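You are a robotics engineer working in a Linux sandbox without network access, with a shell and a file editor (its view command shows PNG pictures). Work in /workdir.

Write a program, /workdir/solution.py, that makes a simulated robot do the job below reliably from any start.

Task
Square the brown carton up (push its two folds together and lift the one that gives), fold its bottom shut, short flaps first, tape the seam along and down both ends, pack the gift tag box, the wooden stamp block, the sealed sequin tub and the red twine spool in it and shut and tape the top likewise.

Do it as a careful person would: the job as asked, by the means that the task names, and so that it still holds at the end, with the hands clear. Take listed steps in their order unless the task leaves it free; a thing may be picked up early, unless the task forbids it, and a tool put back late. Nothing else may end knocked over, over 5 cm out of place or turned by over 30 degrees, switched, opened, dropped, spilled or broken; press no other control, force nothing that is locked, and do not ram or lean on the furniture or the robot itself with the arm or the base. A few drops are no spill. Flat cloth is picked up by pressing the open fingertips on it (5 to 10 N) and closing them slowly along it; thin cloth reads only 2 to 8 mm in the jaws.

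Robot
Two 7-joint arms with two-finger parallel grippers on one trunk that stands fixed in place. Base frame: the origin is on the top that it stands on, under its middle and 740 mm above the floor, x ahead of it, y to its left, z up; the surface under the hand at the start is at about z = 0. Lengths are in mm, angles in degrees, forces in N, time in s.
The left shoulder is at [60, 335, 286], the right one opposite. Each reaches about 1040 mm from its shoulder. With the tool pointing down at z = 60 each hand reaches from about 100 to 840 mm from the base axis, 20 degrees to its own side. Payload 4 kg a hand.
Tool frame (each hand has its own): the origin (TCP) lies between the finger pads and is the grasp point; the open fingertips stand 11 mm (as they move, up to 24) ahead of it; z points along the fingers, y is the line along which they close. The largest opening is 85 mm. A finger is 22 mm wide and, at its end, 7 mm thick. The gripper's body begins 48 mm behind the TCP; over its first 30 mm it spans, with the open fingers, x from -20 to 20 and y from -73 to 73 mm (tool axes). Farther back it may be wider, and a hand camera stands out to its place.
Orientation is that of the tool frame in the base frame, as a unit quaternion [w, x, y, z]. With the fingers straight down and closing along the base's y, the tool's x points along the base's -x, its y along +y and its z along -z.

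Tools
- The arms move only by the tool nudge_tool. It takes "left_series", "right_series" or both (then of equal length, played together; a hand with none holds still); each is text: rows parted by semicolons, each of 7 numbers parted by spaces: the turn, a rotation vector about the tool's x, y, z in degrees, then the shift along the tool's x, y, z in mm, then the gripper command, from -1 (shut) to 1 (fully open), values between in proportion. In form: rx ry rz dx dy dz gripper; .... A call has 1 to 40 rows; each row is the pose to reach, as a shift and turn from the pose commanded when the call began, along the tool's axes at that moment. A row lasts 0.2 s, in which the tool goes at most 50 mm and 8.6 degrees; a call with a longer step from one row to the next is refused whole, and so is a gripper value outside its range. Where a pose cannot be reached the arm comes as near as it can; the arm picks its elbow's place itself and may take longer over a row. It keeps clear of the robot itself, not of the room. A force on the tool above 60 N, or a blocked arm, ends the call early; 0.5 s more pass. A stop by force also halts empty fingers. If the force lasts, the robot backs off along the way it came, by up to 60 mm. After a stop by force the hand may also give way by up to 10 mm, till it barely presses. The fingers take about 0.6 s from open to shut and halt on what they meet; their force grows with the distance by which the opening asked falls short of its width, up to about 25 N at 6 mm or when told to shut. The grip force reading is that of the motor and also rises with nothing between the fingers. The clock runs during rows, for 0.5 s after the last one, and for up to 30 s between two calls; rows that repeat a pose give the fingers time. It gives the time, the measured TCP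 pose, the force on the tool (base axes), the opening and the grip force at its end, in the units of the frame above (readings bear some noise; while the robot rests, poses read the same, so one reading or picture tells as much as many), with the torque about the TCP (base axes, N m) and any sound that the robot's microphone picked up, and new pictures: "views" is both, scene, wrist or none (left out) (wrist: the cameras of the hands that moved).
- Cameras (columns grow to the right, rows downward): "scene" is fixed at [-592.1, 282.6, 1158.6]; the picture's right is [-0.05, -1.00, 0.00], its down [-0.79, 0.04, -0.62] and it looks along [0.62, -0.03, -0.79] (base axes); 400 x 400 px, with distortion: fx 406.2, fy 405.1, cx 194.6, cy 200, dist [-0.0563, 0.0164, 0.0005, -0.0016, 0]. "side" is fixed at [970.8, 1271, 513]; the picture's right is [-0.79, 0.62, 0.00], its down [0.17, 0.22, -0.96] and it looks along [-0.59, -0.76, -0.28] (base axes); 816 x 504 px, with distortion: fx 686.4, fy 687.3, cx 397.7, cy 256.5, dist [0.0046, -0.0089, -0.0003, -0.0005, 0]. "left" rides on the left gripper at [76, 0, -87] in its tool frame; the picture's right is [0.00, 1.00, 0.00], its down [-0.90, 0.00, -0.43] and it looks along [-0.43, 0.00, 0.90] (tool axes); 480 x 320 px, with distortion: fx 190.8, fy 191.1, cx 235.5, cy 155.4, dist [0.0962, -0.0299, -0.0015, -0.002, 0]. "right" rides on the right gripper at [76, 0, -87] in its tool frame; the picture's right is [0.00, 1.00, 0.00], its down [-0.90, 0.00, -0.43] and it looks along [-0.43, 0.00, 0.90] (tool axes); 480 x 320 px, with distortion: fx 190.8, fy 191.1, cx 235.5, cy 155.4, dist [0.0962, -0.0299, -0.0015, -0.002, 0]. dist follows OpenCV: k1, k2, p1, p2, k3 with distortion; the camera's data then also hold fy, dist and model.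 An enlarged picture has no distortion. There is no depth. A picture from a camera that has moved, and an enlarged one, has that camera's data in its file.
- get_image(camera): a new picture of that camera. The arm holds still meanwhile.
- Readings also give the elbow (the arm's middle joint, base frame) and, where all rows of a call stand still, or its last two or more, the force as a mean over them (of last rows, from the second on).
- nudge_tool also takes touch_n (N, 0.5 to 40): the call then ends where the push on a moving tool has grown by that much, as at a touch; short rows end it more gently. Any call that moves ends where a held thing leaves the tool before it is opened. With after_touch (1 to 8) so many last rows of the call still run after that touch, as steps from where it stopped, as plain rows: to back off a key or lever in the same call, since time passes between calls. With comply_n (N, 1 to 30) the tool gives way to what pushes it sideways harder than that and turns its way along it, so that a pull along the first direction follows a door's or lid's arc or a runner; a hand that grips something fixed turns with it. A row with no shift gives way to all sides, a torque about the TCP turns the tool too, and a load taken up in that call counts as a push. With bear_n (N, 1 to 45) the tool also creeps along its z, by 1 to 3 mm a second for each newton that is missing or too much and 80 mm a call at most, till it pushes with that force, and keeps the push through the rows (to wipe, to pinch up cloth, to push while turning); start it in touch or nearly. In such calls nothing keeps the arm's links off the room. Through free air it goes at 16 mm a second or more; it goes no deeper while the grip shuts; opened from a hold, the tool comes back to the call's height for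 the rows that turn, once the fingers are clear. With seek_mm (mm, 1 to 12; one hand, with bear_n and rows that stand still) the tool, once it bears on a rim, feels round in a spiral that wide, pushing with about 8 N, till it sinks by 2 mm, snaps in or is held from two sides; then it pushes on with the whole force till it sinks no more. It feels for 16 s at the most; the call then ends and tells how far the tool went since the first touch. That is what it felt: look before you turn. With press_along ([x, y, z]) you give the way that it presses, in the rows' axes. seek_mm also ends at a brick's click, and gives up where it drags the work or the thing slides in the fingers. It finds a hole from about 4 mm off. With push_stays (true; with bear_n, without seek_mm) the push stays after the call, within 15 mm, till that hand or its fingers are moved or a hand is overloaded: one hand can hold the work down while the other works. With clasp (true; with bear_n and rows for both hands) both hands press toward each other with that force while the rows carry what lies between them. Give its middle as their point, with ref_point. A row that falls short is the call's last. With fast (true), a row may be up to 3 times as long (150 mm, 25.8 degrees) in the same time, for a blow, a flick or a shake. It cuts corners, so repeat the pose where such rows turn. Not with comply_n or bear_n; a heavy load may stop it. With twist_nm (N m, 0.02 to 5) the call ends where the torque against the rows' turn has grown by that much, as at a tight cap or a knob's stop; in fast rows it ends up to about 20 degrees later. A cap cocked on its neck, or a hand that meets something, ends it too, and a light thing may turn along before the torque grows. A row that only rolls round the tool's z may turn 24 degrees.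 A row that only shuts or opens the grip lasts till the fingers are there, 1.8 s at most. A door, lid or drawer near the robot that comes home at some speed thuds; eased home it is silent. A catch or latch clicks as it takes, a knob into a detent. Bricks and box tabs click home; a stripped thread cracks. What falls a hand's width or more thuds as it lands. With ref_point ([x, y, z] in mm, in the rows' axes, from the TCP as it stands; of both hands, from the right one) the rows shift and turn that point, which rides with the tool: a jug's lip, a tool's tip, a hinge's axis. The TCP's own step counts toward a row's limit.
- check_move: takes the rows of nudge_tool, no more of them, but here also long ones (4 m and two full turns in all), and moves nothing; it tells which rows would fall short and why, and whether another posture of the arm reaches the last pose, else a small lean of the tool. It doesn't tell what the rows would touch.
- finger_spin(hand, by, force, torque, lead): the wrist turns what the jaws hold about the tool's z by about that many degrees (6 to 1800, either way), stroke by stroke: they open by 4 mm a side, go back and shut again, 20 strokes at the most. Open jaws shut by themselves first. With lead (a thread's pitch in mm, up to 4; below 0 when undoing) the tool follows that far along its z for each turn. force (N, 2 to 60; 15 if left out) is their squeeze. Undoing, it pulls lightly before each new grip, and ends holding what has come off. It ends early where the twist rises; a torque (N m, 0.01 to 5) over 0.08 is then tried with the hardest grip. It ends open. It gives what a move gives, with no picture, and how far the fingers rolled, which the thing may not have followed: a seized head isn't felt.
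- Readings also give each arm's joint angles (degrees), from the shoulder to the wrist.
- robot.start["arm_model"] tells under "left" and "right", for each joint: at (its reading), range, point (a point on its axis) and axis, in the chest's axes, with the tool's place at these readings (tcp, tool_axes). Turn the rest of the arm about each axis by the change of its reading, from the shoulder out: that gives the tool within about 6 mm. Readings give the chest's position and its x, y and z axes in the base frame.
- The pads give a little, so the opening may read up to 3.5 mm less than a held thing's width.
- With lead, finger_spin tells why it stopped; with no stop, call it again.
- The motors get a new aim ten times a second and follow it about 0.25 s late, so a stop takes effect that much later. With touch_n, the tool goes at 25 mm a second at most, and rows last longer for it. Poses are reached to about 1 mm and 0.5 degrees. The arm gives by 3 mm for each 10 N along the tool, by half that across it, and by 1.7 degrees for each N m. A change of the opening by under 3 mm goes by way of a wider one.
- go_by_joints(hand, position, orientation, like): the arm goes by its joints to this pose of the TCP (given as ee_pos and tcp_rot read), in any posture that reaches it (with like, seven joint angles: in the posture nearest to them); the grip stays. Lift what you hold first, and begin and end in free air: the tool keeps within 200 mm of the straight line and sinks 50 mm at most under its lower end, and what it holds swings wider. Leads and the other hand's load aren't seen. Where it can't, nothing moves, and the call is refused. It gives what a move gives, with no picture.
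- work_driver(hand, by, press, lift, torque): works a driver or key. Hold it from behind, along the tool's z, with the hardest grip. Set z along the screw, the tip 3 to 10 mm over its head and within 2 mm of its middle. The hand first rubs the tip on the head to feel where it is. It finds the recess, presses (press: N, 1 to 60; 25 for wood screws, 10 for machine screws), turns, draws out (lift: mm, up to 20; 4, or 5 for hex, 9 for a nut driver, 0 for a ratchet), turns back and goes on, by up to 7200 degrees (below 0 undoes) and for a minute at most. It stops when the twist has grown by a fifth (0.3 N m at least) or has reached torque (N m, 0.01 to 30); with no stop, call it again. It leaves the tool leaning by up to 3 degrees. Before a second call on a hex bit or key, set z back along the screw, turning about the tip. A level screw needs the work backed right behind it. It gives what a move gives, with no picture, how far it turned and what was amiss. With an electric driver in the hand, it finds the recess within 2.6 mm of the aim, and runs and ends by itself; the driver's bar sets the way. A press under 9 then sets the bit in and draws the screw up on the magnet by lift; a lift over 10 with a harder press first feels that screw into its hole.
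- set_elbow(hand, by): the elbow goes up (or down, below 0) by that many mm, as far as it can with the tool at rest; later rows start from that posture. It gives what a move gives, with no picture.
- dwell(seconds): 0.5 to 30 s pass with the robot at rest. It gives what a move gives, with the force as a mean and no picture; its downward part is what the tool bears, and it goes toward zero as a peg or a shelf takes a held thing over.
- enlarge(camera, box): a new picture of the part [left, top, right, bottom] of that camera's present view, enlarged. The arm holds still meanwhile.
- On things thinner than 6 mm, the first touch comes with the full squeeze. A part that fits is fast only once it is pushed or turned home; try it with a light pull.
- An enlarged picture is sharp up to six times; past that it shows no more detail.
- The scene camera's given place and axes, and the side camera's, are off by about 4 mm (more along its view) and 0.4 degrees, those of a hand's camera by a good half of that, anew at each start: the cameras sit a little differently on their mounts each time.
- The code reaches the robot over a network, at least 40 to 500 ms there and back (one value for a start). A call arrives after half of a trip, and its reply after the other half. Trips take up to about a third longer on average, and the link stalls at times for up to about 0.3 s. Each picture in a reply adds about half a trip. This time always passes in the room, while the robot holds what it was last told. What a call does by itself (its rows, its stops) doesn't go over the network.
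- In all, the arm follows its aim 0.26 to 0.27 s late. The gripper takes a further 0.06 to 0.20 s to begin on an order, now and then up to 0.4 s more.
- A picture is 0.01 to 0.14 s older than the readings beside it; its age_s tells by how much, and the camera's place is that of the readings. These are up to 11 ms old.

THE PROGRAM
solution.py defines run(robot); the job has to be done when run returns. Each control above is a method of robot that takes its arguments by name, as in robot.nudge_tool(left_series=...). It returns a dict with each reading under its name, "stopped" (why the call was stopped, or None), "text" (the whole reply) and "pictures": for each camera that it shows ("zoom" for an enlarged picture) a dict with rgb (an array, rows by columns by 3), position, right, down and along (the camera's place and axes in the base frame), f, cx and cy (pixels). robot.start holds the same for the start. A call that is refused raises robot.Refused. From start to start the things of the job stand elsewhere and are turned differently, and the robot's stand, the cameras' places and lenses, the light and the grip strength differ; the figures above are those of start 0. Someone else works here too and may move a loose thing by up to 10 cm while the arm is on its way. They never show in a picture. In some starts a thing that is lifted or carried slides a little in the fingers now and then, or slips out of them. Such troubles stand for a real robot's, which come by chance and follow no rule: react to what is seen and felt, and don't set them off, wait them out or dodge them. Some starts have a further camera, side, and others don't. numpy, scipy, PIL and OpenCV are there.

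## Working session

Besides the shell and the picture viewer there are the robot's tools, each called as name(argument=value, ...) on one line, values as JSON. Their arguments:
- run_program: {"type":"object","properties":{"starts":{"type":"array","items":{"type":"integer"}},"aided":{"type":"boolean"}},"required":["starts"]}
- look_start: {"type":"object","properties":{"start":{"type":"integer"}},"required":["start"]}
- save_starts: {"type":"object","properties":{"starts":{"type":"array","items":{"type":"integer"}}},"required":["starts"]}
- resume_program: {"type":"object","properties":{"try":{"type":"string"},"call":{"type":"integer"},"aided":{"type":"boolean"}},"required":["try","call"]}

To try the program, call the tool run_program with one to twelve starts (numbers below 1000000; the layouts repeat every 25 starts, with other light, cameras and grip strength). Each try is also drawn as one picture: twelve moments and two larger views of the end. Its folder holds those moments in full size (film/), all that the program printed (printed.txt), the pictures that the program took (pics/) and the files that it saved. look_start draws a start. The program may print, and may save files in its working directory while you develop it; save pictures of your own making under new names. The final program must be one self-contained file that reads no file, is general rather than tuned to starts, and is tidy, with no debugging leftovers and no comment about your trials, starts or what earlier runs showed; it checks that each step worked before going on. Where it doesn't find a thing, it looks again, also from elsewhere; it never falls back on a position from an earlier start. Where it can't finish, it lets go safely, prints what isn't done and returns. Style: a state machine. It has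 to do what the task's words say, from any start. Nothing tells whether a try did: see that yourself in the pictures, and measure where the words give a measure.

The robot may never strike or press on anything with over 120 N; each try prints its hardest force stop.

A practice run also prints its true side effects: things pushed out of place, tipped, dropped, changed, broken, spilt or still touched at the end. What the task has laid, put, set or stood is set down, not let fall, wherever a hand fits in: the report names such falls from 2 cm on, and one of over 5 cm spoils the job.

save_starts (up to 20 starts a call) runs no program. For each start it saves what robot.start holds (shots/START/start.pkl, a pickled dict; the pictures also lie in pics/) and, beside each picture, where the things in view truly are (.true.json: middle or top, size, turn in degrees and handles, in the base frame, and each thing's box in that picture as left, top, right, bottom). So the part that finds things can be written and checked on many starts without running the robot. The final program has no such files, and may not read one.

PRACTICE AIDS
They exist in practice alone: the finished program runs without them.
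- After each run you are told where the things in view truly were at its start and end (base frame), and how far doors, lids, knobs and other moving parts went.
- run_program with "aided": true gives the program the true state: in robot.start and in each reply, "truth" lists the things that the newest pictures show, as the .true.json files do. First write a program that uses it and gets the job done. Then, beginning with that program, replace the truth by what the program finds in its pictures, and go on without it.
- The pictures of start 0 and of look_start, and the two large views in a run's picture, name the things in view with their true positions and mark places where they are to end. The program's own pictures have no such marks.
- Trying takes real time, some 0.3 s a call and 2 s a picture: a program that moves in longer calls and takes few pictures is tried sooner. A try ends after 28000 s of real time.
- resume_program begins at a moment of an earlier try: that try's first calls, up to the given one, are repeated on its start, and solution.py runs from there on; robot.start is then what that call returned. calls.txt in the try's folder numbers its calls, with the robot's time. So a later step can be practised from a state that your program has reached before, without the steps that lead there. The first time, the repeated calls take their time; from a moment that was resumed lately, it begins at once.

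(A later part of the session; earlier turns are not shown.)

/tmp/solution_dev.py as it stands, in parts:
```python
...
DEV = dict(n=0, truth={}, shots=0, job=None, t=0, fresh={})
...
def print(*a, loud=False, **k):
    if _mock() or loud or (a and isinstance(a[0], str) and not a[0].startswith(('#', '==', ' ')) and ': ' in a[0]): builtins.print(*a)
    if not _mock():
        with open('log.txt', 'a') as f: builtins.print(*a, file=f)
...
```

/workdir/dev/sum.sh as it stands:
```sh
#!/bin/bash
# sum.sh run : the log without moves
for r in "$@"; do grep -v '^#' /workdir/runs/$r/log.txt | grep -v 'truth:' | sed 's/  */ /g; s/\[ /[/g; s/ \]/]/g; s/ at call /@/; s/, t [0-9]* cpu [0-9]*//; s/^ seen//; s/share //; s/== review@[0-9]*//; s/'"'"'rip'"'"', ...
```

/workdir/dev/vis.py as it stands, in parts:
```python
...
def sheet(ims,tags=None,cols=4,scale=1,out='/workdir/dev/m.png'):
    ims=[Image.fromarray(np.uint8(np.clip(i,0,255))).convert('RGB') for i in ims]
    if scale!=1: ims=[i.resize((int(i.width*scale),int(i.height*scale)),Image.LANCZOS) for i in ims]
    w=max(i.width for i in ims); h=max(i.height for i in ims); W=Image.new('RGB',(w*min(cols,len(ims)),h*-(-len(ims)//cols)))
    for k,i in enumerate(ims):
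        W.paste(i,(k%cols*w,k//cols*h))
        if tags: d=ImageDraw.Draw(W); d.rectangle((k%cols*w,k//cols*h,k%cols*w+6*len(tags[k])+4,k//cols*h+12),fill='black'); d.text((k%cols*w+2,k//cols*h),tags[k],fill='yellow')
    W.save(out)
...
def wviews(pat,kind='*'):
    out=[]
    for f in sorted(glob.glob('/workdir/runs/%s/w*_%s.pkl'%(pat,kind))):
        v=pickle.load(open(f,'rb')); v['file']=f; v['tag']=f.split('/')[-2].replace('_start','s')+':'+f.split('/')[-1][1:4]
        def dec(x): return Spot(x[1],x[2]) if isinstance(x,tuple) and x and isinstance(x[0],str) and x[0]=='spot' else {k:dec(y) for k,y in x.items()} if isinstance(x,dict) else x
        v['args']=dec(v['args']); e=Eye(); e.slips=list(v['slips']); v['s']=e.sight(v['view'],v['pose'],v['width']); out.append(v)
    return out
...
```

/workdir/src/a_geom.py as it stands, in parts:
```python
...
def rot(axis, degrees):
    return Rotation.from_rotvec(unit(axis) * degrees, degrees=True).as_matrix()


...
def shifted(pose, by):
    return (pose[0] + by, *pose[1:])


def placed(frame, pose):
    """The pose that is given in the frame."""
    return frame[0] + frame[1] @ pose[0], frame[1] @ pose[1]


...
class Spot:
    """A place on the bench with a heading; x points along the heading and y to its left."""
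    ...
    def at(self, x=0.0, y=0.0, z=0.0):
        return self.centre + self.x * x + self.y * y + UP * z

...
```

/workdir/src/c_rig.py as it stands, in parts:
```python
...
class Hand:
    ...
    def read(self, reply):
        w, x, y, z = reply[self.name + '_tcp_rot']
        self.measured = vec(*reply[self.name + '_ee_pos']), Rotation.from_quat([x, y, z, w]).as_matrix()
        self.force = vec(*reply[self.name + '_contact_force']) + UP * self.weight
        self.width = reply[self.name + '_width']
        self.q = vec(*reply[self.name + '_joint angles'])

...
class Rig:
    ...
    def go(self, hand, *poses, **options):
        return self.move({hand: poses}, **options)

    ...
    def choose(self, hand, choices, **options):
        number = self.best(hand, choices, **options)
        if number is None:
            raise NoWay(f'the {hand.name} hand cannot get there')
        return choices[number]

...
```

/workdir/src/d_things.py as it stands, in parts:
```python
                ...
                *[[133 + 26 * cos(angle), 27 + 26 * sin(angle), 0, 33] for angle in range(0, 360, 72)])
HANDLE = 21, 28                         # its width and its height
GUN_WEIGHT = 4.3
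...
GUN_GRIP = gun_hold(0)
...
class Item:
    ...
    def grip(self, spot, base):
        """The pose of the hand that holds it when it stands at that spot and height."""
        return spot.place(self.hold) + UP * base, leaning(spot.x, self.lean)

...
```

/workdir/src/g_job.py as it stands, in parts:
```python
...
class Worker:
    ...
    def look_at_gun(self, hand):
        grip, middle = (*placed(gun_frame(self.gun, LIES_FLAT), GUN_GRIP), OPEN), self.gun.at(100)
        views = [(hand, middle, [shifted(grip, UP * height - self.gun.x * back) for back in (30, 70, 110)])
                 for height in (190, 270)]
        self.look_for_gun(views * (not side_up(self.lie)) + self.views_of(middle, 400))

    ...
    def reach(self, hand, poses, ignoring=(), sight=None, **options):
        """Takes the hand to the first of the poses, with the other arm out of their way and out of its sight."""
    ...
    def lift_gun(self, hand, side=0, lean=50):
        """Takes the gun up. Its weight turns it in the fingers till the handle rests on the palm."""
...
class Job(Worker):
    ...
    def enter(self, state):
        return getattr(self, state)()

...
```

View /workdir/runs/075_start117/s455_trouble.png

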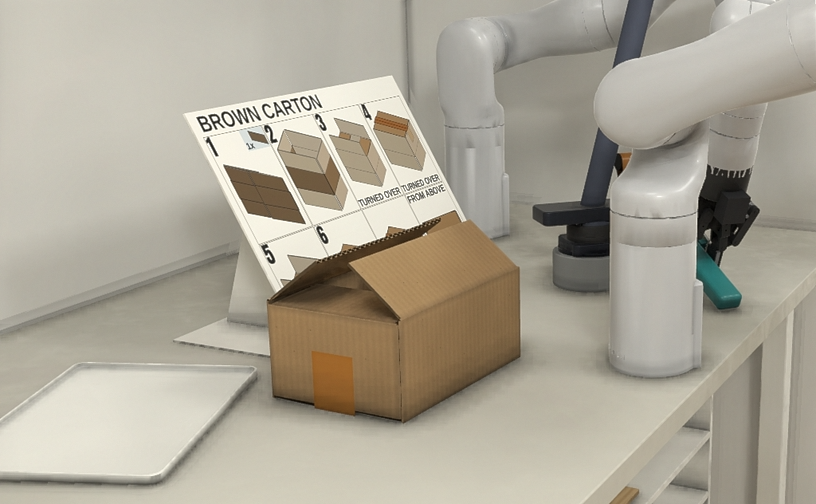

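```bash
cd /workdir && grep -B3 "handle is not" runs/075_start117/log.txt; python3 - <<'E'
exec(open('/workdir/dev/vis.py').read())
V=wviews('075_start117','bring_gun')+wviews('075_start117','seek_gun')
sheet([v['s'].rgb*170 for v in V],[v['tag'] for v in V],cols=3)
print(V[0]['all']['teal tape gun'])
E
ls runs/075_start117/film; cat src/f_moves.py
```

```text
#452 t1128 n r [  -4.6 -152.4   98.2] F [-0.1 -0.1 -0.6] w52 [ -40  -72  -97   76  120 -104   30]  
#453 t1131 n r [  -2.9 -151.4   49. ] F [-0.4  0.1 -0.1] w52 [ -40  -76  -99   78  116 -100   31]  
#454 t1133 n r [  -2.7 -151.2   48.9] F [-0.5  0.1  0.1] w34 [ -40  -76  -99   78  116 -100   30]  
bring_gun: the handle is not in the fingers
--
#475 t1184 n r [  -2.4 -150.3   98.1] F [ 0.6  0.2 -0.3] w52 [ -40  -72  -98   77  120 -103   30]  
#476 t1187 n r [  -3.  -150.3   49.6] F [ 0.   1.  -0.7] w52 [ -40  -76 -100   79  117  -99   30]  
#477 t1188 n r [  -3.  -150.5   49.7] F [ 0.6 -0.1  1.5] w35 [ -40  -76 -100   79  117  -99   30]  
bring_gun: the handle is not in the fingers
--
#505 t1251 n r [  -3.2 -150.1   96.4] F [ 0.1  0.4 -0.6] w52 [ -41  -70 -102   77  122 -101   28]  
#506 t1254 n r [  -3.3 -150.2   48.5] F [-0.2 -0.4 -0.3] w52 [ -41  -74 -104   79  119  -97   29]  
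#507 t1255 n r [  -3.2 -150.1   48.6] F [ 0.2 -0.4  0.2] w34 [ -41  -74 -104   79  119  -97   29]  
bring_gun: the handle is not in the fingers
--
#534 t1318 n r [  -3.5 -150.8   97.8] F [-0.6 -0.8 -0.1] w53 [ -42  -68 -104   77  124  -99   27]  
#535 t1321 n r [  -2.6 -149.8   48.7] F [ 0.8 -0.1  0.2] w53 [ -41  -72 -106   79  121  -95   28]  
#536 t1322 n r [  -2.5 -149.9   49.1] F [ 0.3 -0.1  1. ] w34 [ -41  -72 -106   79  121  -95   28]  
bring_gun: the handle is not in the fingers
{'name': 'teal tape gun', 'centre': [-105.0, 38.0, 49.0], 'size': [307.0, 125.0, 58.0], 'yaw': -86.0, 'tilt': 90, 'foot_top_z': [-64.0, 163.0], 'handles': [[-112.0, 131.0, 32.0]]}
00_896s.png
01_947s.png
02_947s.png
03_997s.png
04_1050s.png
05_1118s.png
06_1118s.png
07_1179s.png
08_1245s.png
09_1313s.png
10_1313s.png
11_1323s.png
# ---------------------------------------------------------------------------------------------- poses for each step

STATION = Spot((314, 280), 45)          # where both arms reach all sides of the carton
HANDOVER = Spot((170, -180), -90)       # where both arms can take the tape gun
EASY_REACH = 520
FOLD_PAST = 135                         # card springs back, so each crease is folded further than it is to stay
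SHORT_FLAP_PAST = {'bottom up': 138, 'upright': 117}
BITE = 7                                # how far the hands press in on the folds
SPIN = 156                              # the hands' spin that rolls the carton by about a quarter turn
ROLL_HEIGHT = 168
ROLL_DRIFT = vec(0, -8, -12)            # how far the carton moves off the fingertips while it rolls on them
TAIL = 48                               # how far the tape goes down each end wall
# Postures of the left arm from which the whole stroke of the tape gun can be made.
STROKE_POSTURES = vec([-1, -72, -50, 125, -28, 66, -164], [-10, -80, -40, 125, -37, 74, -150],
                      [-20, -88, -30, 125, -43, 85, -138])
STROKE_ELBOW = 606                      # the height of its elbow that leads on from the middle of the stroke


def view_from(target, distance, side, lean=0):
    """The pose from which the hand's camera looks down on target, past the open fingers, from that side."""
    orientation = leaning(heading(side), lean)
    camera = target + distance * (UP * cos(lean + 14) + heading(side) * sin(lean + 14))
    return camera - orientation @ HAND_CAMERA, orientation, OPEN


def grip_pose(spot, point, turn, opening):
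    """The fingertips straight down at a point of a thing that is slid along the bench."""
    return fingertips_at(spot.at(*point), leaning(heading(spot.yaw + turn), 0), opening)


def fold_poses(flat, opened, tipped, slid, bite=0.0):
    """Both hands at the folds of a carton that is opened, tipped up on its middle crease and slid by so much."""
    crease = flat.at(slid - LONG_WALL / 2, z=2)
    left = crease + LONG_WALL * (flat.x * cos(tipped) + UP * sin(tipped))
    right = crease + SHORT_WALL * (-flat.x * cos(opened - tipped) + UP * sin(opened - tipped))
    poses = []
    for fold, out, lean in ((left, flat.x, np.interp(opened, [45, 120], [0, 30])), (right, -flat.x, tipped * .4)):
        orientation = leaning(out, lean, camera=flat.x)
        across = out * cos(lean) - UP * sin(lean)
        overlap = np.interp(fold[2], [2, 12, 110], [-22 * sin(lean), 0, 8])
        poses.append(fingertips_at(fold + across * 11 - out * bite + orientation[:, 2] * overlap, orientation, 42))
    return poses


def clasp_pose(carton, side, height, spin, gap):
    """One hand's fingertips on the middle of its end wall, the hand spun about its own axis."""
    orientation = leaning(carton.x * side, 35) @ rot(UP, -side * spin)
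    return fingertips_at(carton.at(side * (HALF_LENGTH + 1 + gap), z=height), orientation, normal=carton.x * side)


def on_flap(hinge, inward, angle, radius):
    """A point on the outside of a flap that is folded in by that angle, and the flap's normal."""
    normal = UP * sin(angle) - inward * cos(angle)
    return hinge + radius * (inward * sin(angle) + UP * cos(angle)) + 2 * normal, normal


def flap_pose(hinge, inward, angle, radius, orientation):
    point, normal = on_flap(hinge, inward, angle, radius)
    return fingertips_at(point, orientation, normal=normal)


def short_flap_poses(carton, middle, side, spin, last):
    """One hand folding the short flap at its own end past level, as it springs back."""
    hinge, out = carton.at(side * HALF_LENGTH, 0, middle + SHORT_HINGE), carton.x * side
    orientation = leaning(out, 30) @ rot(UP, spin)
    return [flap_pose(hinge, -out, angle, 52, orientation) for angle in sweep(-22, last)]


def astride_pose(carton, middle, height):
    """The left hand's open fingertips over the ends of both short flaps, leaving room for the back flap."""
    return fingertips_at(carton.at(0, 33, middle + SHORT_HINGE + height), leaning(-carton.y, 8, camera=carton.y), OPEN)


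def long_flap_poses(carton, middle, side, x, orientation, first, last):
    """One hand folding the front (side 1) or the back (side -1) long flap."""
    hinge = carton.at(x, side * HALF_WIDTH, middle + LONG_HINGE)
    return [flap_pose(hinge, -side * carton.y, angle, 54, orientation) for angle in sweep(first, last)]


def edge_poses(carton, middle, side, x, orientation, first, last):
    """The ends of the shut fingers on a long flap's edge, drawing it along. Their push keeps the carton in place."""
    hinge = carton.at(x, side * HALF_WIDTH, middle + LONG_HINGE)
    return [fingertips_at(hinge + FLAP * (UP * cos(angle) - side * carton.y * sin(angle)), orientation)
            for angle in sweep(first, last, 4)]


def seam_pose(carton, height, opening):
    """The right hand's fingertips either side of the seam, near the end that the tape gun comes to last."""
    orientation = leaning(heading(carton.yaw - 110), 20, camera=heading(carton.yaw - 150))
    return fingertips_at(carton.at(48, 0, height + 5.5), orientation, opening)


def aside_pose(carton, height, lean, turn):
    """The right hand's fingertips on the back flap, out of the tape gun's way, its camera turned from the back."""
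    orientation = leaning(-carton.y, lean, camera=heading(carton.yaw - 90 - turn))
    return fingertips_at(carton.at(48, -56, height), orientation, normal=UP)


def gun_lifts(gun, lie, hold):
    """Ways up from the bench for the hand with the gun: straight, or first out from under what stands over it."""
    grip = placed(gun_frame(gun, lie), hold)
    return [[shifted(grip, gun.x * x + gun.y * y + UP * z) for x, y, z in ((0, 0, 0), (0, 0, 15), (*out, 25), (*out, 160))]
            for out in ((0, 0), (0, -30), (-50, 0), (-30, -50), (0, 30))]


def roller_pose(carton, x, z, lean, tilt, hold):
    """The hand's pose with the gun's roller there over the seam, its handle leaning forward and tilted back."""
    gun = rot(carton.x, tilt) @ axes(carton.y, -UP * cos(lean) - carton.x * sin(lean))
    return placed((carton.at(x, 0, z) - gun @ ROLLER, gun), hold)


def stroke_poses(carton, lid, tilt, hold):
    """The first half of the tape gun's stroke: up the near end wall and along the seam."""
    wall, top = HALF_LENGTH + ROLLER_RADIUS, lid + ROLLER_RADIUS
    points = ((-wall - 30, lid, -30), (-wall, lid - TAIL, -30), (-wall, top, -24), (-104, top, -19), (-85, top, -15),
              (-65, top, -10), (0, top, 0))
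    return [roller_pose(carton, *point, tilt, hold) for point in points]


def packing_poses(carton, item):
    """The hand's way with an item: over the carton, down its middle, over the item's place and down on it."""
    bottom = FLOOR + item.support
    stops = (.6, OPEN_END + LID + 30), (.6, 80), (1, bottom + 20), (1, bottom)
    return [item.grip(carton.moved(item.place * share, turn=180 * (item.place > 0)), base) for share, base in stops]


def leaflet_grips(leaflet):
    """Ways to pinch the leaflet's board, at its top edge or at a side edge."""
    slope = UP * sin(LEAFLET_SLOPE) - leaflet.y * cos(LEAFLET_SLOPE)
    edges = (0, 300, 0), (180, 300, -40), (-180, 300, 30), (204, 170, 80), (204, 230, 85), (-204, 170, -80)
    return [(leaflet.at(x, LEAFLET[1][1]) + slope * up, axes(-slope * cos(turn) - leaflet.x * sin(turn), across))
            for x, up, turn in edges for across in np.outer((1, -1), leaflet.x * cos(turn) - slope * sin(turn))]


def leaflet_place(home):
    """Where the leaflet is to stand: at home, or eased back by the finger's width or two that the carton needs."""
    def gap(spot):
        return apart(STATION.outline(*STANDING), spot.outline(*LEAFLET))

    spots = [Spot(home.centre - STATION.y * back, home.yaw + turn) for back in range(0, 31, 3) for turn in range(-12, 13, 2)]
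    return home if gap(home) > 5 else max(spots, key=lambda spot: min(gap(spot), 22) - .4 * abs(spot.yaw - home.yaw)
                                          - .2 * norm(spot.centre - home.centre))


class Floor:
    """Finds room on the bench, and ways along it, for the things that are slid about."""

    def __init__(self, bench, leaflet, bases):
        self.bench, self.leaflet = bench, leaflet.outline(*LEAFLET)
        self.left_base = bases[0]
        self.posts = [disc(centre, 52) for centre in (*bases, vec(0, 0))]

    def room(self, outline, others=(), overhang=0):
        """The gap that an outline keeps to the leaflet, the robot's feet, the bench's edges and the others."""
        inside = self.bench.local(np.c_[outline, np.zeros(len(outline))])[:, :2]
        edges = min(overhang - inside.max(), (inside - [BENCH[0][0], BENCH[1][0]]).min())
        if edges < -20:
            return edges
        return min(edges, *[apart(outline, other) for other in (self.leaflet, *self.posts, *others)])

    def flat_place(self):
        """Where the flat carton has room to open."""
        def worth(spot):
            away = .03 * norm(spot.centre - STATION.centre) + .3 * abs(spot.yaw - STATION.yaw)
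            return min(self.room(spot.outline(*FLAT), overhang=30), 14) - away

        return max((STATION.moved(x, y, turn) for x in (0, 20, *range(120, 211, 15)) for y in range(0, 101, 4)
                    for turn in (0, 4, -4, 8, -8)), key=worth)

    def nearest_free(self, shape, home, others):
        """The place nearest to home that keeps clear of the others and within reach of the left arm."""
        def cost(spot):
            stretch = max(0, norm(spot.centre - self.left_base) - EASY_REACH)
            return norm(spot.centre - home.centre) + 2.5 * abs(spot.yaw - home.yaw) + stretch

        shifts = range(-440, 441, 20)
        spots = [Spot(home.centre + self.bench.x * x + self.bench.y * y, home.yaw + turn)
                 for x in shifts for y in shifts for turn in (0, 15, -15, 30, -30, 45, -45)]
        enough, best = min(10, self.room(home.outline(*shape), overhang=25)), (-math.inf, None)
        for spot in sorted(spots, key=cost):
            room = self.room(spot.outline(*shape), others, overhang=25)
            if room >= enough:
                return spot
            if room > best[0] + 2:
                best = room, spot
        return best[1]

    def clearings(self, shape, near, others):
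        """A spread of places on the bench that keep clear of the others, the nearest first."""
        spots, kept = [self.bench.moved(x, y, turn) for x in range(-1240, 0, 40) for y in range(-740, 0, 40)
                       for turn in range(0, 360, 30)], []
        for spot in sorted(spots, key=lambda spot: norm(spot.centre - near.centre)):
            if self.room(spot.outline(*shape), others) > 12 and not any(spot.near(other, 70, 10) for other in kept):
                kept.append(spot)
                if len(kept) == 60:
                    break
        return kept

    def way(self, shape, start, goal, others):
        """Places that lead smoothly from start to goal, past the leaflet and the others."""
        others = [self.leaflet, *others]
        needs = [min(14, *[apart(end.outline(*shape), other) for end in (start, goal)]) for other in others]
        aside, count = heading(bearing(goal.centre - start.centre) + 90), int(norm(goal.centre - start.centre) / 50) + 2
        costs, ways, last = np.zeros(1), [[start]], start.outline(*shape)[None]
        for share in np.arange(1, count + 1) / count:
            straight = start.toward(goal, share)
            spots = [goal] if share == 1 else [Spot(straight.centre + aside * by, straight.yaw + turn)
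                                               for by in range(-150, 151, 10) for turn in range(-30, 31, 10)]
            outlines = np.array([spot.outline(*shape) for spot in spots])
            lack = [sum(max(0, need - apart(outline, other)) for other, need in zip(others, needs))
                    for outline in outlines]
            totals = costs + ((outlines[:, None] - last) ** 2).sum((2, 3)) / 2000
            ways = [ways[before] + [spot] for before, spot in zip(totals.argmin(1), spots)]
            costs, last = totals.min(1) + lack, outlines
        return ways[0]

    def parking(self, tray, flat):
        """Where the tray is out of the way of all that is done with the carton."""
        flat_place = self.flat_place()
        core = (FLAT[0][0] + 15, FLAT[0][1]), (FLAT[1][0] + 15, FLAT[1][1] - 15)
        camera = np.clip(flat_place.local(STATION.at(280))[0], 190, 225)
        work = [hull(np.r_[flat.outline(*core), flat_place.outline(*core)]), flat_place.outline(*FLAT),
                flat_place.outline((0, 150), (-130, 130)), flat_place.outline((0, camera), (-30, 30)),
                STATION.outline((-150, 150), (-90, 140))]
        return self.nearest_free(TRAY, tray, work)
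```

View /workdir/dev/m.png

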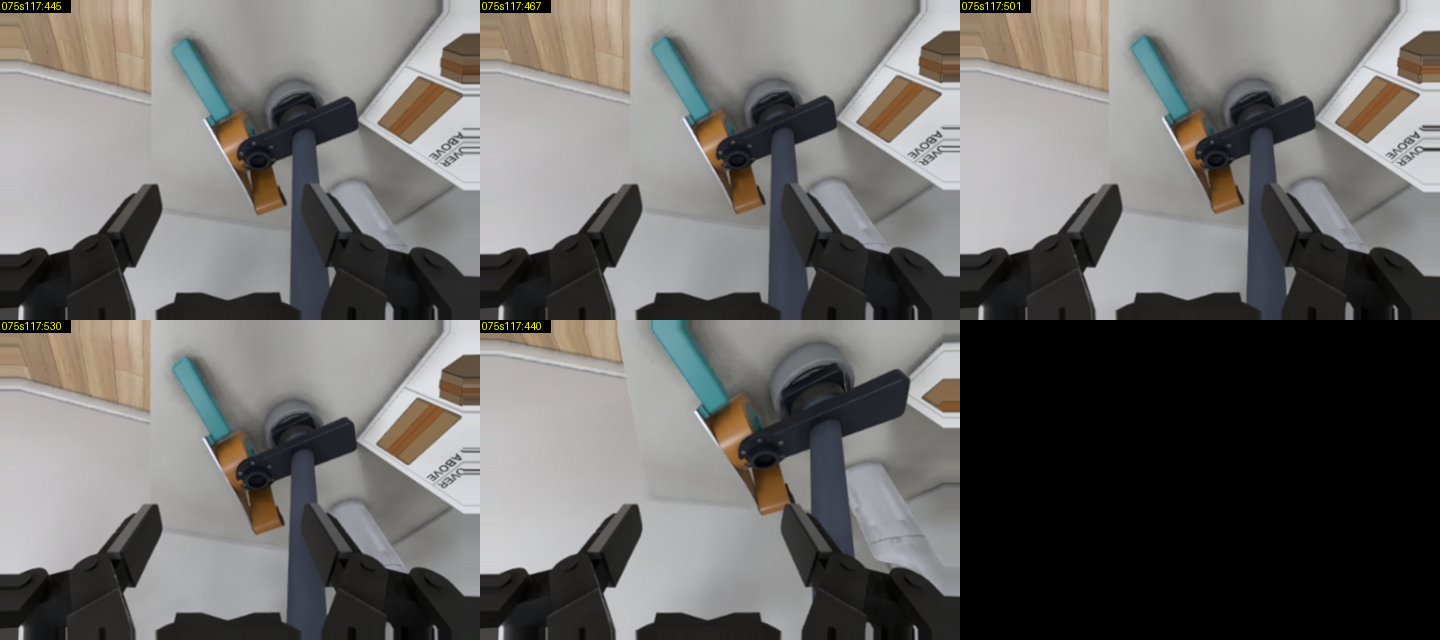

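```bash
cd /workdir && sed -i 's/^HANDLE = 21, 28  /HANDLE = 21, 32  /' src/d_things.py && grep -n "^HANDLE" src/d_things.py && cat > dev/x8.py <<'E'

DROPS = [None, (-110, -20), (60, 10), (-170, -10), (100, -30)]
def SETUP(job):
    rig, h = job.rig, job.left
    for drop in DROPS:
        state = 'bring_gun'
        if drop:
            rolled, raised = drop
            try:
                job.look_at_gun(h); job.lift_gun(h)
                poses = []
                for (u, v), yaw, z in itertools.product(((-40, -110), (-100, -100), (0, -140), (-150, -80)), (-100, -70, -130, -45), (190, 230)):
                    spot = Spot(((u + v) / 2 ** .5, (u - v) / 2 ** .5), yaw)
                    poses.append([placed((spot.at(z=z), spot.axes @ rot(Y, -raised) @ rot(X, rolled)), GUN_GRIP)])
                job.reach(h, rig.choose(h, poses, enough=20, ignoring=('other arm',))); load = h.load; h.load = None
                rig.grip(h, 85); rig.go(h, shifted(h.pose, -70 * h.pose[1][:, 2])); rig.grip(h, 0); h.load = load
            except Trouble as t:
                print('setup: %s' % t)
            state = 'recover'
        print('== DROP', drop)
        DEV['troubles'] = -2
        for _ in range(16):
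            try: state = job.enter(state)
            except Trouble as t: print(f'{state}: {t}'); state = 'recover'
            if state in ('take_gun', None): break
        if state != 'take_gun': break
    DEV['entered'] += ['hold_seam']
    return 'hold_seam'
E
cat dev/build.py; python3 dev/build.py from=075_start117:443 stop=hold_seam extra=dev/x8.py
```

```text
31:HANDLE = 21, 32                         # its width and its height
#!/usr/bin/env python3
"""build.py [final] [truth] [quiet] [tries=N] [stop=state[:n]] [from=RUN:CALL] [extra=file]"""
import sys, glob, pickle, os, py_compile
os.chdir('/workdir'); A = dict((a.split('=') + [True])[:2] for a in sys.argv[1:])
text = ''.join(open(f).read() for f in sorted(glob.glob('src/[a-z]_*.py')))
if 'final' not in A:
    resume = ''
    if 'from' in A:
        run, call = A['from'].split(':'); d = glob.glob('runs/%s*' % run)[0]; m = sorted(glob.glob('%s/mem%03d_*.pkl' % (d, int(call))), key=os.path.getmtime)[-1]
        n = d.split('start')[1]; st = [f for f in sorted(glob.glob('runs/*_start%s/start.pkl' % n))][-1]
        resume = pickle.dumps((pickle.load(open(st, 'rb')), pickle.load(open(m, 'rb')))).hex(); print(m)
    stop = (A['stop'].split(':') + [1])[:2] if 'stop' in A else None
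    if stop: stop[1] = int(stop[1])
    text += '\nSTATE = %r' % A.get('state')
    text += '\nTRUTH, VERBOSE, TRIES, STOP = %r, %r, %d, %r\nRESUME = %r\n' % ('truth' in A, 'quiet' not in A, int(A.get('tries', 99)), stop, resume) + open('dev/overlay.py').read()
    if 'extra' in A: text += open(A['extra']).read()
open('solution.py', 'w').write(text); py_compile.compile('solution.py', doraise=True)
runs/075_start117/mem443_bring_gun.pkl
```

resume_program(try="075_start117", call=443, aided=true)

```text
start 117: the program ran to its end; ended at 1557 s after 127 calls; force stops 0; side effects: order tray was pushed out of place; picture: runs/076_start117/film.png
truly, at the start (base frame, mm): brown carton middle [113.0, 198.0, 2.0], turned -135.0 degrees; gift tag box middle [449.0, 581.0, 20.0], turned -22.0 degrees; brown carton inside top [82.0, 230.0, 79.0], turned -135.0 degrees; wooden stamp block middle [336.0, 446.0, 16.0], turned -29.0 degrees; sealed sequin tub middle [423.0, 412.0, 29.0], turned -25.0 degrees; red twine spool middle [422.0, 500.0, 34.0], turned 155.0 degrees; carton leaflet middle [325.0, -14.0, 133.0], turned -135.0 degrees; order tray middle [411.0, 500.0, 5.0], turned -25.0 degrees
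truly, at the end (base frame, mm): brown carton middle [376.0, 219.0, 52.0], turned -139.0 degrees; red twine spool middle [299.0, 255.0, 37.0], turned 161.0 degrees; carton leaflet middle [325.0, -14.0, 133.0], turned -135.0 degrees
truly, parts that move: brown carton right top flap turns from 90 (shut) to 0 (open) degrees: 88.7 at the start, 88.7 to 88.7 on the way, 88.7 at the end; brown carton front top flap turns from 90 (shut) to 0 (open) degrees: 53 at the start, 53 to 53 on the way, 53 at the end; brown carton right wall turns from 90 (shut) to 0 (open) degrees: 87.5 at the start, 87.5 to 87.5 on the way, 87.5 at the end; brown carton back top flap turns from 90 (shut) to 0 (open) degrees: 52.2 at the start, 52.2 to 52.2 on the way, 52.2 at the end; brown carton right bottom flap turns from 90 (shut) to 0 (open) degrees: 89.7 at the start, 89.7 to 89.7 on the way, 89.7 at the end; brown carton left top flap turns from 90 (shut) to 0 (open) degrees: 88.8 at the start, 88.8 to 88.8 on the way, 88.8 at the end; brown carton back wall turns from 90 (shut) to 0 (open) degrees: 92.5 at the start, 92.5 to 92.5 on the way, 92.5 at the end; brown carton front bottom flap turns from 90 (shut) to 0 (open) degrees: 90 at the start, 90 to 90 on the way, 90 at the end
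bring_gun: the fingers land on the tape gun
put_gun_down: no free way for the right arm
bring_gun: the handle is not in the fingers
bring_gun: cannot find the tape gun
== over at call 570, t 1555 hold_seam MB 267 cpu 235
```

```bash
cd /workdir && W=420 dev/sum.sh 076_start117 | tail -50; ls runs/076_start117/*.png
```

```text
DROP None 
bring_gun@443  tape gun [14.9 -172.5] yaw -86.5 [-89. 19.1 -0.5] 0.73 n 92 err [-1.5 0.7 -0.5] 
put_gun_down@455  in hand [-28.4 -0.3 4.] [62.1 -0.6 30.8] planned [-20.8 0. -21.7] [24.7 -1. 58.9]  tape gun [-258. -177.6] yaw -46.1 [-91.6 23. 0.1] 0.93 n 80 err [4.1 1.6 -0.1]   carton upright [424.3 36.8] yaw 41.2 [77.9 78.2 51.7 57.4] 0.84 n 150 err [1.6 -2.7 0.2] 
bring_gun@483  tape gun [-258.8 -183.1] yaw -45.7 [-89.5 21.3 -0.1] 0.77 n 97 err [-1.4 0.7 0.3] bring_gun: the fingers land on the tape gun 
recover@490  leaflet [219.4 238.5] yaw 45.0 0.89 n 257 err [-0.5 1.2 0.]   carton upright [420.5 32.6] yaw 41.0 [78.7 78.5 53.4 53.5] 0.87 n 179 err [-2.4 1.2 -0.] 
bring_gun@501  tape gun [-262.6 -182.4] yaw -44.2 [-89.5 21.9 -0.4] 0.72 n 91 err [-1.4 -2.4 0.8] 
put_gun_down@508  in hand [-21.1 -0. -18.2] [24.1 0.3 65.3] planned [-20.8 0. -21.7] [24.7 -1. 58.9] put_gun_down: no free way for the right arm 
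recover@509  
put_gun_down@510  in hand [-21.1 -0. -18.2] [23.1 0.3 65.6] planned [-20.8 0. -21.7] [24.7 -1. 58.9]  tape gun [-215.2 -75.5] yaw -14.7 [-89.9 -51.5 -1.4] 0.80 n 101 err [9.6 0.7 0.3]   carton upright [425. 35.8] yaw 41.0 [78.1 77.4 52.3 57.9] 0.84 n 151 err [2.3 -1.7 0.] 
bring_gun@539  tape gun [-215.1 -75.2] yaw -14.6 [-90.2 -51.3 -1.2] 0.80 n 101 err [9.9 0.7 0.4] bring_gun: the handle is not in the fingers 
recover@546  leaflet [219.1 238.6] yaw 45.1 0.88 n 256 err [-0.8 1.1 0.1]   carton upright [420.5 32.7] yaw 40.9 [78.7 78. 53.3 54.4] 0.86 n 178 err [-2.4 1.1 -0.1] 
bring_gun@553 bring_gun: cannot find the tape gun 
hold_seam@569 
over@570, t 1555 hold_seam MB 267 cpu 235 

runs/076_start117/film.png
runs/076_start117/s491_trouble.png
runs/076_start117/s510_trouble.png
runs/076_start117/s547_trouble.png
runs/076_start117/s570_end.png
```

```bash
cd /workdir && grep -v "truth\|seen leaflet\|seen carton" runs/076_start117/log.txt | cut -c1-190 | sed -n '8,22p;36,46p;58,76p;88,106p'; python3 - <<'E'
exec(open('/workdir/dev/vis.py').read())
V=wviews('076_start117','bring_gun')+wviews('076_start117','put_gun_down')
V.sort(key=lambda v:v['tag'])
sheet([v['s'].rgb*170 for v in V],[v['tag'] for v in V],cols=4,scale=.8)
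for v in V: print(v['tag'], v['all'].get('teal tape gun'))
E
```

```text
#449 t1136 g r [-286.7   36.3  191.9] F [ 0.7  1.3 -0.1] w52 [ -26  -23 -120  133  132  -78   72]  
#450 t1140 n r [  -4.8 -153.7  159.9] F [ 0.5 -0.6 -0.4] w52 [ -44  -56 -116   73  138  -97   19]  
#451 t1141 n r [  -3.4 -151.    98.7] F [-0.5 -0.1 -0.5] w52 [ -44  -61 -117   77  134  -91   21]  
#452 t1144 n r [  -3.7 -151.5   49.1] F [0.4 0.  1. ] w52 [ -45  -65 -120   78  132  -86   23]  
#453 t1146 n r [  -3.4 -151.6   49.5] F [0.4 0.2 0.5] w34 [ -45  -65 -120   78  131  -86   22]  
#454 t1149 n r [ -21.2 -208.7  207.5] F [-0.8  0.5  0.2] w34 [ -47  -57 -117   56  136 -108    9]  
#455 t1153 d l [ 141.5 -519.5  312. ] F [ 0.8 -1.  -0.3] w86 [  82  -45  -81   90  -28   94 -114]  
#455 t1153 d r [ -21.4 -208.7  207. ] F [ 0.  -0.1  0.2] w34 [ -47  -57 -117   56  136 -108    9]  
== put_gun_down at call 455, t 1153 cpu 42
    in hand [-28.4  -0.3   4. ] [62.1 -0.6 30.8] planned [-20.8   0.  -21.7] [24.7 -1.  58.9]
#457 t1156 n r [-136.  -167.9  183.6] F [0.4 0.4 1.2] w34 [ -28  -61 -115   62  146 -110    5]  
#458 t1157 g r [-136.  -168.5  183.6] F [ 0.8  0.7 -0.3] w34 [ -28  -60 -119   62  148 -108    3]  
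#459 t1158 n r [-171.5 -158.3  203.5] F [ 0.3 -0.3  0.6] w34 [ -22  -53 -119   69  149 -103    4]  
#460 t1159 g r [-171.8 -158.1  203.9] F [ 0.3 -1.   1. ] w34 [ -24  -50 -126   70  154 -101    0]  
#461 t1160 n r [-207.9 -150.6  223.5] F [0.6 0.1 0.3] w34 [ -18  -45 -126   74  153  -97    2]  
#475 t1246 n l [-260.6   -2.1  300.4] F [ 0.1  0.3 -0.2] w86 [ 96  44 -48  54  31  93 -84]  
    seen tape gun  [-258.  -177.6] yaw -46.1 [-91.6  23.    0.1] share 0.93 n 80 err [ 4.1  1.6 -0.1]
== review at call 476, t 1246 cpu 124
#477 t1255 n l [-115.   122.5  379. ] F [ 0.4 -0.6 -0.5] w86 [ 86  30 -44  64  42  98 -70]  
#478 t1257 g l [-114.5  122.5  376.1] F [ 0.1 -0.1  0.2] w86 [ 98  26 -20  65  30  93 -62]  
#479 t1260 n l [158.1 158.7 469.4] F [ 1.1 -0.1  0.4] w86 [ 74   3 -12  80  27  94 -34]  
#480 t1263 g l [158.  157.9 470.4] F [-0.6 -0.3 -0.3] w86 [ 93   2   8  80  26  94 -32]  
#481 t1265 n l [421.7  29.7 392.6] F [ 0.6 -1.   0.2] w86 [ 77 -15  50  98  11  91  20]  
#482 t1267 g l [422.6  31.8 393. ] F [ 0.4 -0.6 -1. ] w86 [ 99 -24  57  98  20  95   6]  
== bring_gun at call 483, t 1267 cpu 125
#484 t1276 n r [-256.4  -97.3  301.8] F [-0.1  1.  -0.1] w85 [ -13  -12 -148   95   -7   74  -14]  
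#495 t1312 n l [160.4 114.1 415.6] F [-0.1 -0.6 -0.5] w85 [  -2   -6  -68   90    4   85 -158]  
#496 t1313 g l [161.1 113.6 415.4] F [0.3 0.  1. ] w85 [ -15  -12  -72   90   -3   86 -148]  
#497 t1315 n l [218.2 157.1 400.8] F [0.6 0.1 0.3] w85 [ -68  -22  -90   82  -22   98 -160]  
#498 t1316 g l [218.8 157.  400.6] F [ 0.2  0.1 -0.4] w85 [ -68  -28  -81   82  -28  101 -153]  
== review at call 499, t 1316 cpu 137
#500 t1322 n l [425.   37.6 393.1] F [-0.6 -0.1  0.4] w85 [ -63  -11  -59   95  -10   91 -130]  
== bring_gun at call 501, t 1322 cpu 138
#502 t1324 n r [-255.  -103.4  301.4] F [-0.6 -0.1  0.8] w85 [ -19  -12 -155   94   -5   74  -15]  
    seen tape gun  [-262.6 -182.4] yaw -44.2 [-89.5  21.9  -0.4] share 0.72 n 91 err [-1.4 -2.4  0.8]
#504 t1341 n l [-261.8 -157.3  156. ] F [ 0.4 -0.1  0.3] w52 [  8 -96 -82  69 -29  79 -80]  
#505 t1342 n l [-263.  -154.4   94.3] F [-0.6 -0.3 -0.2] w52 [   8 -101  -85   67  -31   78  -86]  
#506 t1345 n l [-261.8 -154.7   46.2] F [-1.  -0.4  0. ] w52 [   7 -105  -87   65  -33   78  -89]  
#507 t1346 n l [-261.8 -155.5   46.4] F [-0.4 -0.2  0.4] w34 [   8 -105  -87   65  -33   78  -89]  
#508 t1349 n l [-261.3 -155.8  205.4] F [ 0.4 -0.2 -0.3] w34 [  8 -92 -80  69 -26  79 -77]  
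== put_gun_down at call 508, t 1349 cpu 148
    in hand [-21.1  -0.  -18.2] [24.1  0.3 65.3] planned [-20.8   0.  -21.7] [24.7 -1.  58.9]
put_gun_down: no free way for the right arm
== recover at call 509, t 1349 cpu 163
== review at call 510, t 1349 cpu 164
#521 t1394 n l [-208.9  -63.2  153. ] F [ 0.2 -0.1  1.6] w34 [-22 -60 -98  86 -57  84 -60]  stopped in row 1 (left hand): touch
#522 t1396 n l [-208.6  -63.9  152.8] F [0.6 0.4 0.4] w52 [-23 -59 -98  86 -57  84 -59]  
#523 t1398 n l [-210.4  -66.   332.6] F [ 0.1  0.8 -0.9] w52 [-26 -48 -92  65 -48 105 -69]  
#524 t1401 n r [  1.1 437.6 368.8] F [0.3 0.4 0.3] w85 [-35 -21 -62 114  23  74  12]  
#525 t1402 g r [  1.3 437.7 368.7] F [0.4 0.3 0.5] w85 [-26 -16 -60 114  28  77   4]  
#526 t1406 n l [ -80.8 -160.4  337.6] F [-0.1 -0.6  0.2] w85 [ 18 -47 -70  93 -29  89 -59]  
#527 t1408 g l [ -81.2 -159.5  337.7] F [-0.1  0.   0.2] w85 [ 20 -28 -95  92  -8  80 -84]  
#528 t1410 n l [ 149.  -113.3  358.7] F [0.8 0.6 0.5] w85 [ 33 -28 -89 112  16  96 -80]  
#529 t1412 g l [ 149.7 -114.5  360.3] F [-0.4 -0.4  0. ] w85 [  25  -15 -110  112   21  101  -97]  
#530 t1414 n l [ 74.7 -38.1 350.5] F [-0.1  0.   0.2] w85 [ 16  -4 -93 101  12  88 -97]  
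#531 t1416 g l [ 74.9 -38.5 350.6] F [-0.2 -0.8  0.6] w85 [  32    6  -89  101   20   92 -110]  
#532 t1418 n l [-159.9   21.7  299.5] F [-0.1  0.1 -0.2] w85 [  75   39  -65   74   34   88 -121]  
#533 t1419 g l [-159.    22.8  301.1] F [0.  0.1 0.1] w85 [  77   36  -59   74   30   86 -118]  
    seen tape gun  [-215.2  -75.5] yaw -14.7 [-89.9 -51.5  -1.4] share 0.80 n 101 err [9.6 0.7 0.3]
== review at call 534, t 1419 cpu 188
#535 t1432 n l [-28.4  55.1 306.8] F [-0.8 -0.2 -0.4] w85 [ 62  30 -63  85  30  92 -98]  
#536 t1434 g l [-29.2  54.9 306.2] F [ 0.1 -0.1  0.4] w85 [ 74  23 -40  85  20  88 -88]  
#537 t1438 n l [419.7  33.5 391.8] F [-0.4  0.6  0.8] w85 [ 9 -6 -2 97  0 90  4]  
#538 t1441 g l [419.7  31.4 392.9] F [-0.6  0.1 -0.3] w85 [30 -8 16 98  2 90  0]  
076s117:445 {'name': 'teal tape gun', 'centre': [-105.0, 38.0, 49.0], 'size': [307.0, 125.0, 58.0], 'yaw': -86.0, 'tilt': 90, 'foot_top_z': [-64.0, 163.0], 'handles': [[-112.0, 131.0, 32.0]]}
076s117:456 {'name': 'teal tape gun', 'centre': [-157.0, 64.0, 198.0], 'size': [307.0, 125.0, 58.0], 'yaw': -86.0, 'tilt': 89, 'foot_top_z': [101.0, 295.0], 'handles': [[-164.0, 158.0, 194.0]]}
076s117:476 {'name': 'teal tape gun', 'centre': [-247.0, -122.0, 49.0], 'size': [307.0, 125.0, 58.0], 'yaw': -46.0, 'tilt': 90, 'foot_top_z': [-64.0, 163.0], 'handles': [[-312.0, -55.0, 32.0]]}
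076s117:486 {'name': 'teal tape gun', 'centre': [-247.0, -122.0, 49.0], 'size': [307.0, 125.0, 58.0], 'yaw': -46.0, 'tilt': 90, 'foot_top_z': [-64.0, 163.0], 'handles': [[-312.0, -55.0, 32.0]]}
076s117:503 {'name': 'teal tape gun', 'centre': [-246.0, -123.0, 49.0], 'size': [307.0, 125.0, 58.0], 'yaw': -45.0, 'tilt': 90, 'foot_top_z': [-64.0, 163.0], 'handles': [[-312.0, -56.0, 32.0]]}
076s117:509 {'name': 'teal tape gun', 'centre': [-245.0, -123.0, 208.0], 'size': [307.0, 125.0, 58.0], 'yaw': -44.0, 'tilt': 90, 'foot_top_z': [95.0, 321.0], 'handles': [[-312.0, -58.0, 191.0]]}
076s117:511 {'name': 'teal tape gun', 'centre': [-245.0, -123.0, 207.0], 'size': [307.0, 125.0, 58.0], 'yaw': -44.0, 'tilt': 90, 'foot_top_z': [95.0, 319.0], 'handles': [[-312.0, -58.0, 191.0]]}
076s117:534 {'name': 'teal tape gun', 'centre': [-167.0, -110.0, 87.0], 'size': [307.0, 125.0, 58.0], 'yaw': -15.0, 'tilt': 90, 'foot_top_z': [-69.0, 243.0], 'handles': [[-215.0, -97.0, 168.0]]}
076s117:542 {'name': 'teal tape gun', 'centre': [-167.0, -110.0, 87.0], 'size': [307.0, 125.0, 58.0], 'yaw': -15.0, 'tilt': 90, 'foot_top_z': [-69.0, 243.0], 'handles': [[-215.0, -97.0, 168.0]]}
076s117:557 {'name': 'teal tape gun', 'centre': [-323.0, -69.0, 45.0], 'size': [307.0, 125.0, 58.0], 'yaw': -20.0, 'tilt': 90, 'foot_top_z': [-83.0, 172.0], 'handles': [[-408.0, -38.0, 16.0]]}
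076s117:563 {'name': 'teal tape gun', 'centre': [-323.0, -69.0, 45.0], 'size': [307.0, 125.0, 58.0], 'yaw': -20.0, 'tilt': 90, 'foot_top_z': [-83.0, 172.0], 'handles': [[-408.0, -38.0, 16.0]]}
076s117:567 {'name': 'teal tape gun', 'centre': [-323.0, -69.0, 45.0], 'size': [307.0, 125.0, 58.0], 'yaw': -20.0, 'tilt': 90, 'foot_top_z': [-83.0, 172.0], 'handles': [[-408.0, -38.0, 16.0]]}
076s117:569 {'name': 'teal tape gun', 'centre': [-323.0, -69.0, 45.0], 'size': [307.0, 125.0, 58.0], 'yaw': -20.0, 'tilt': 90, 'foot_top_z': [-83.0, 172.0], 'handles': [[-408.0, -38.0, 16.0]]}
```

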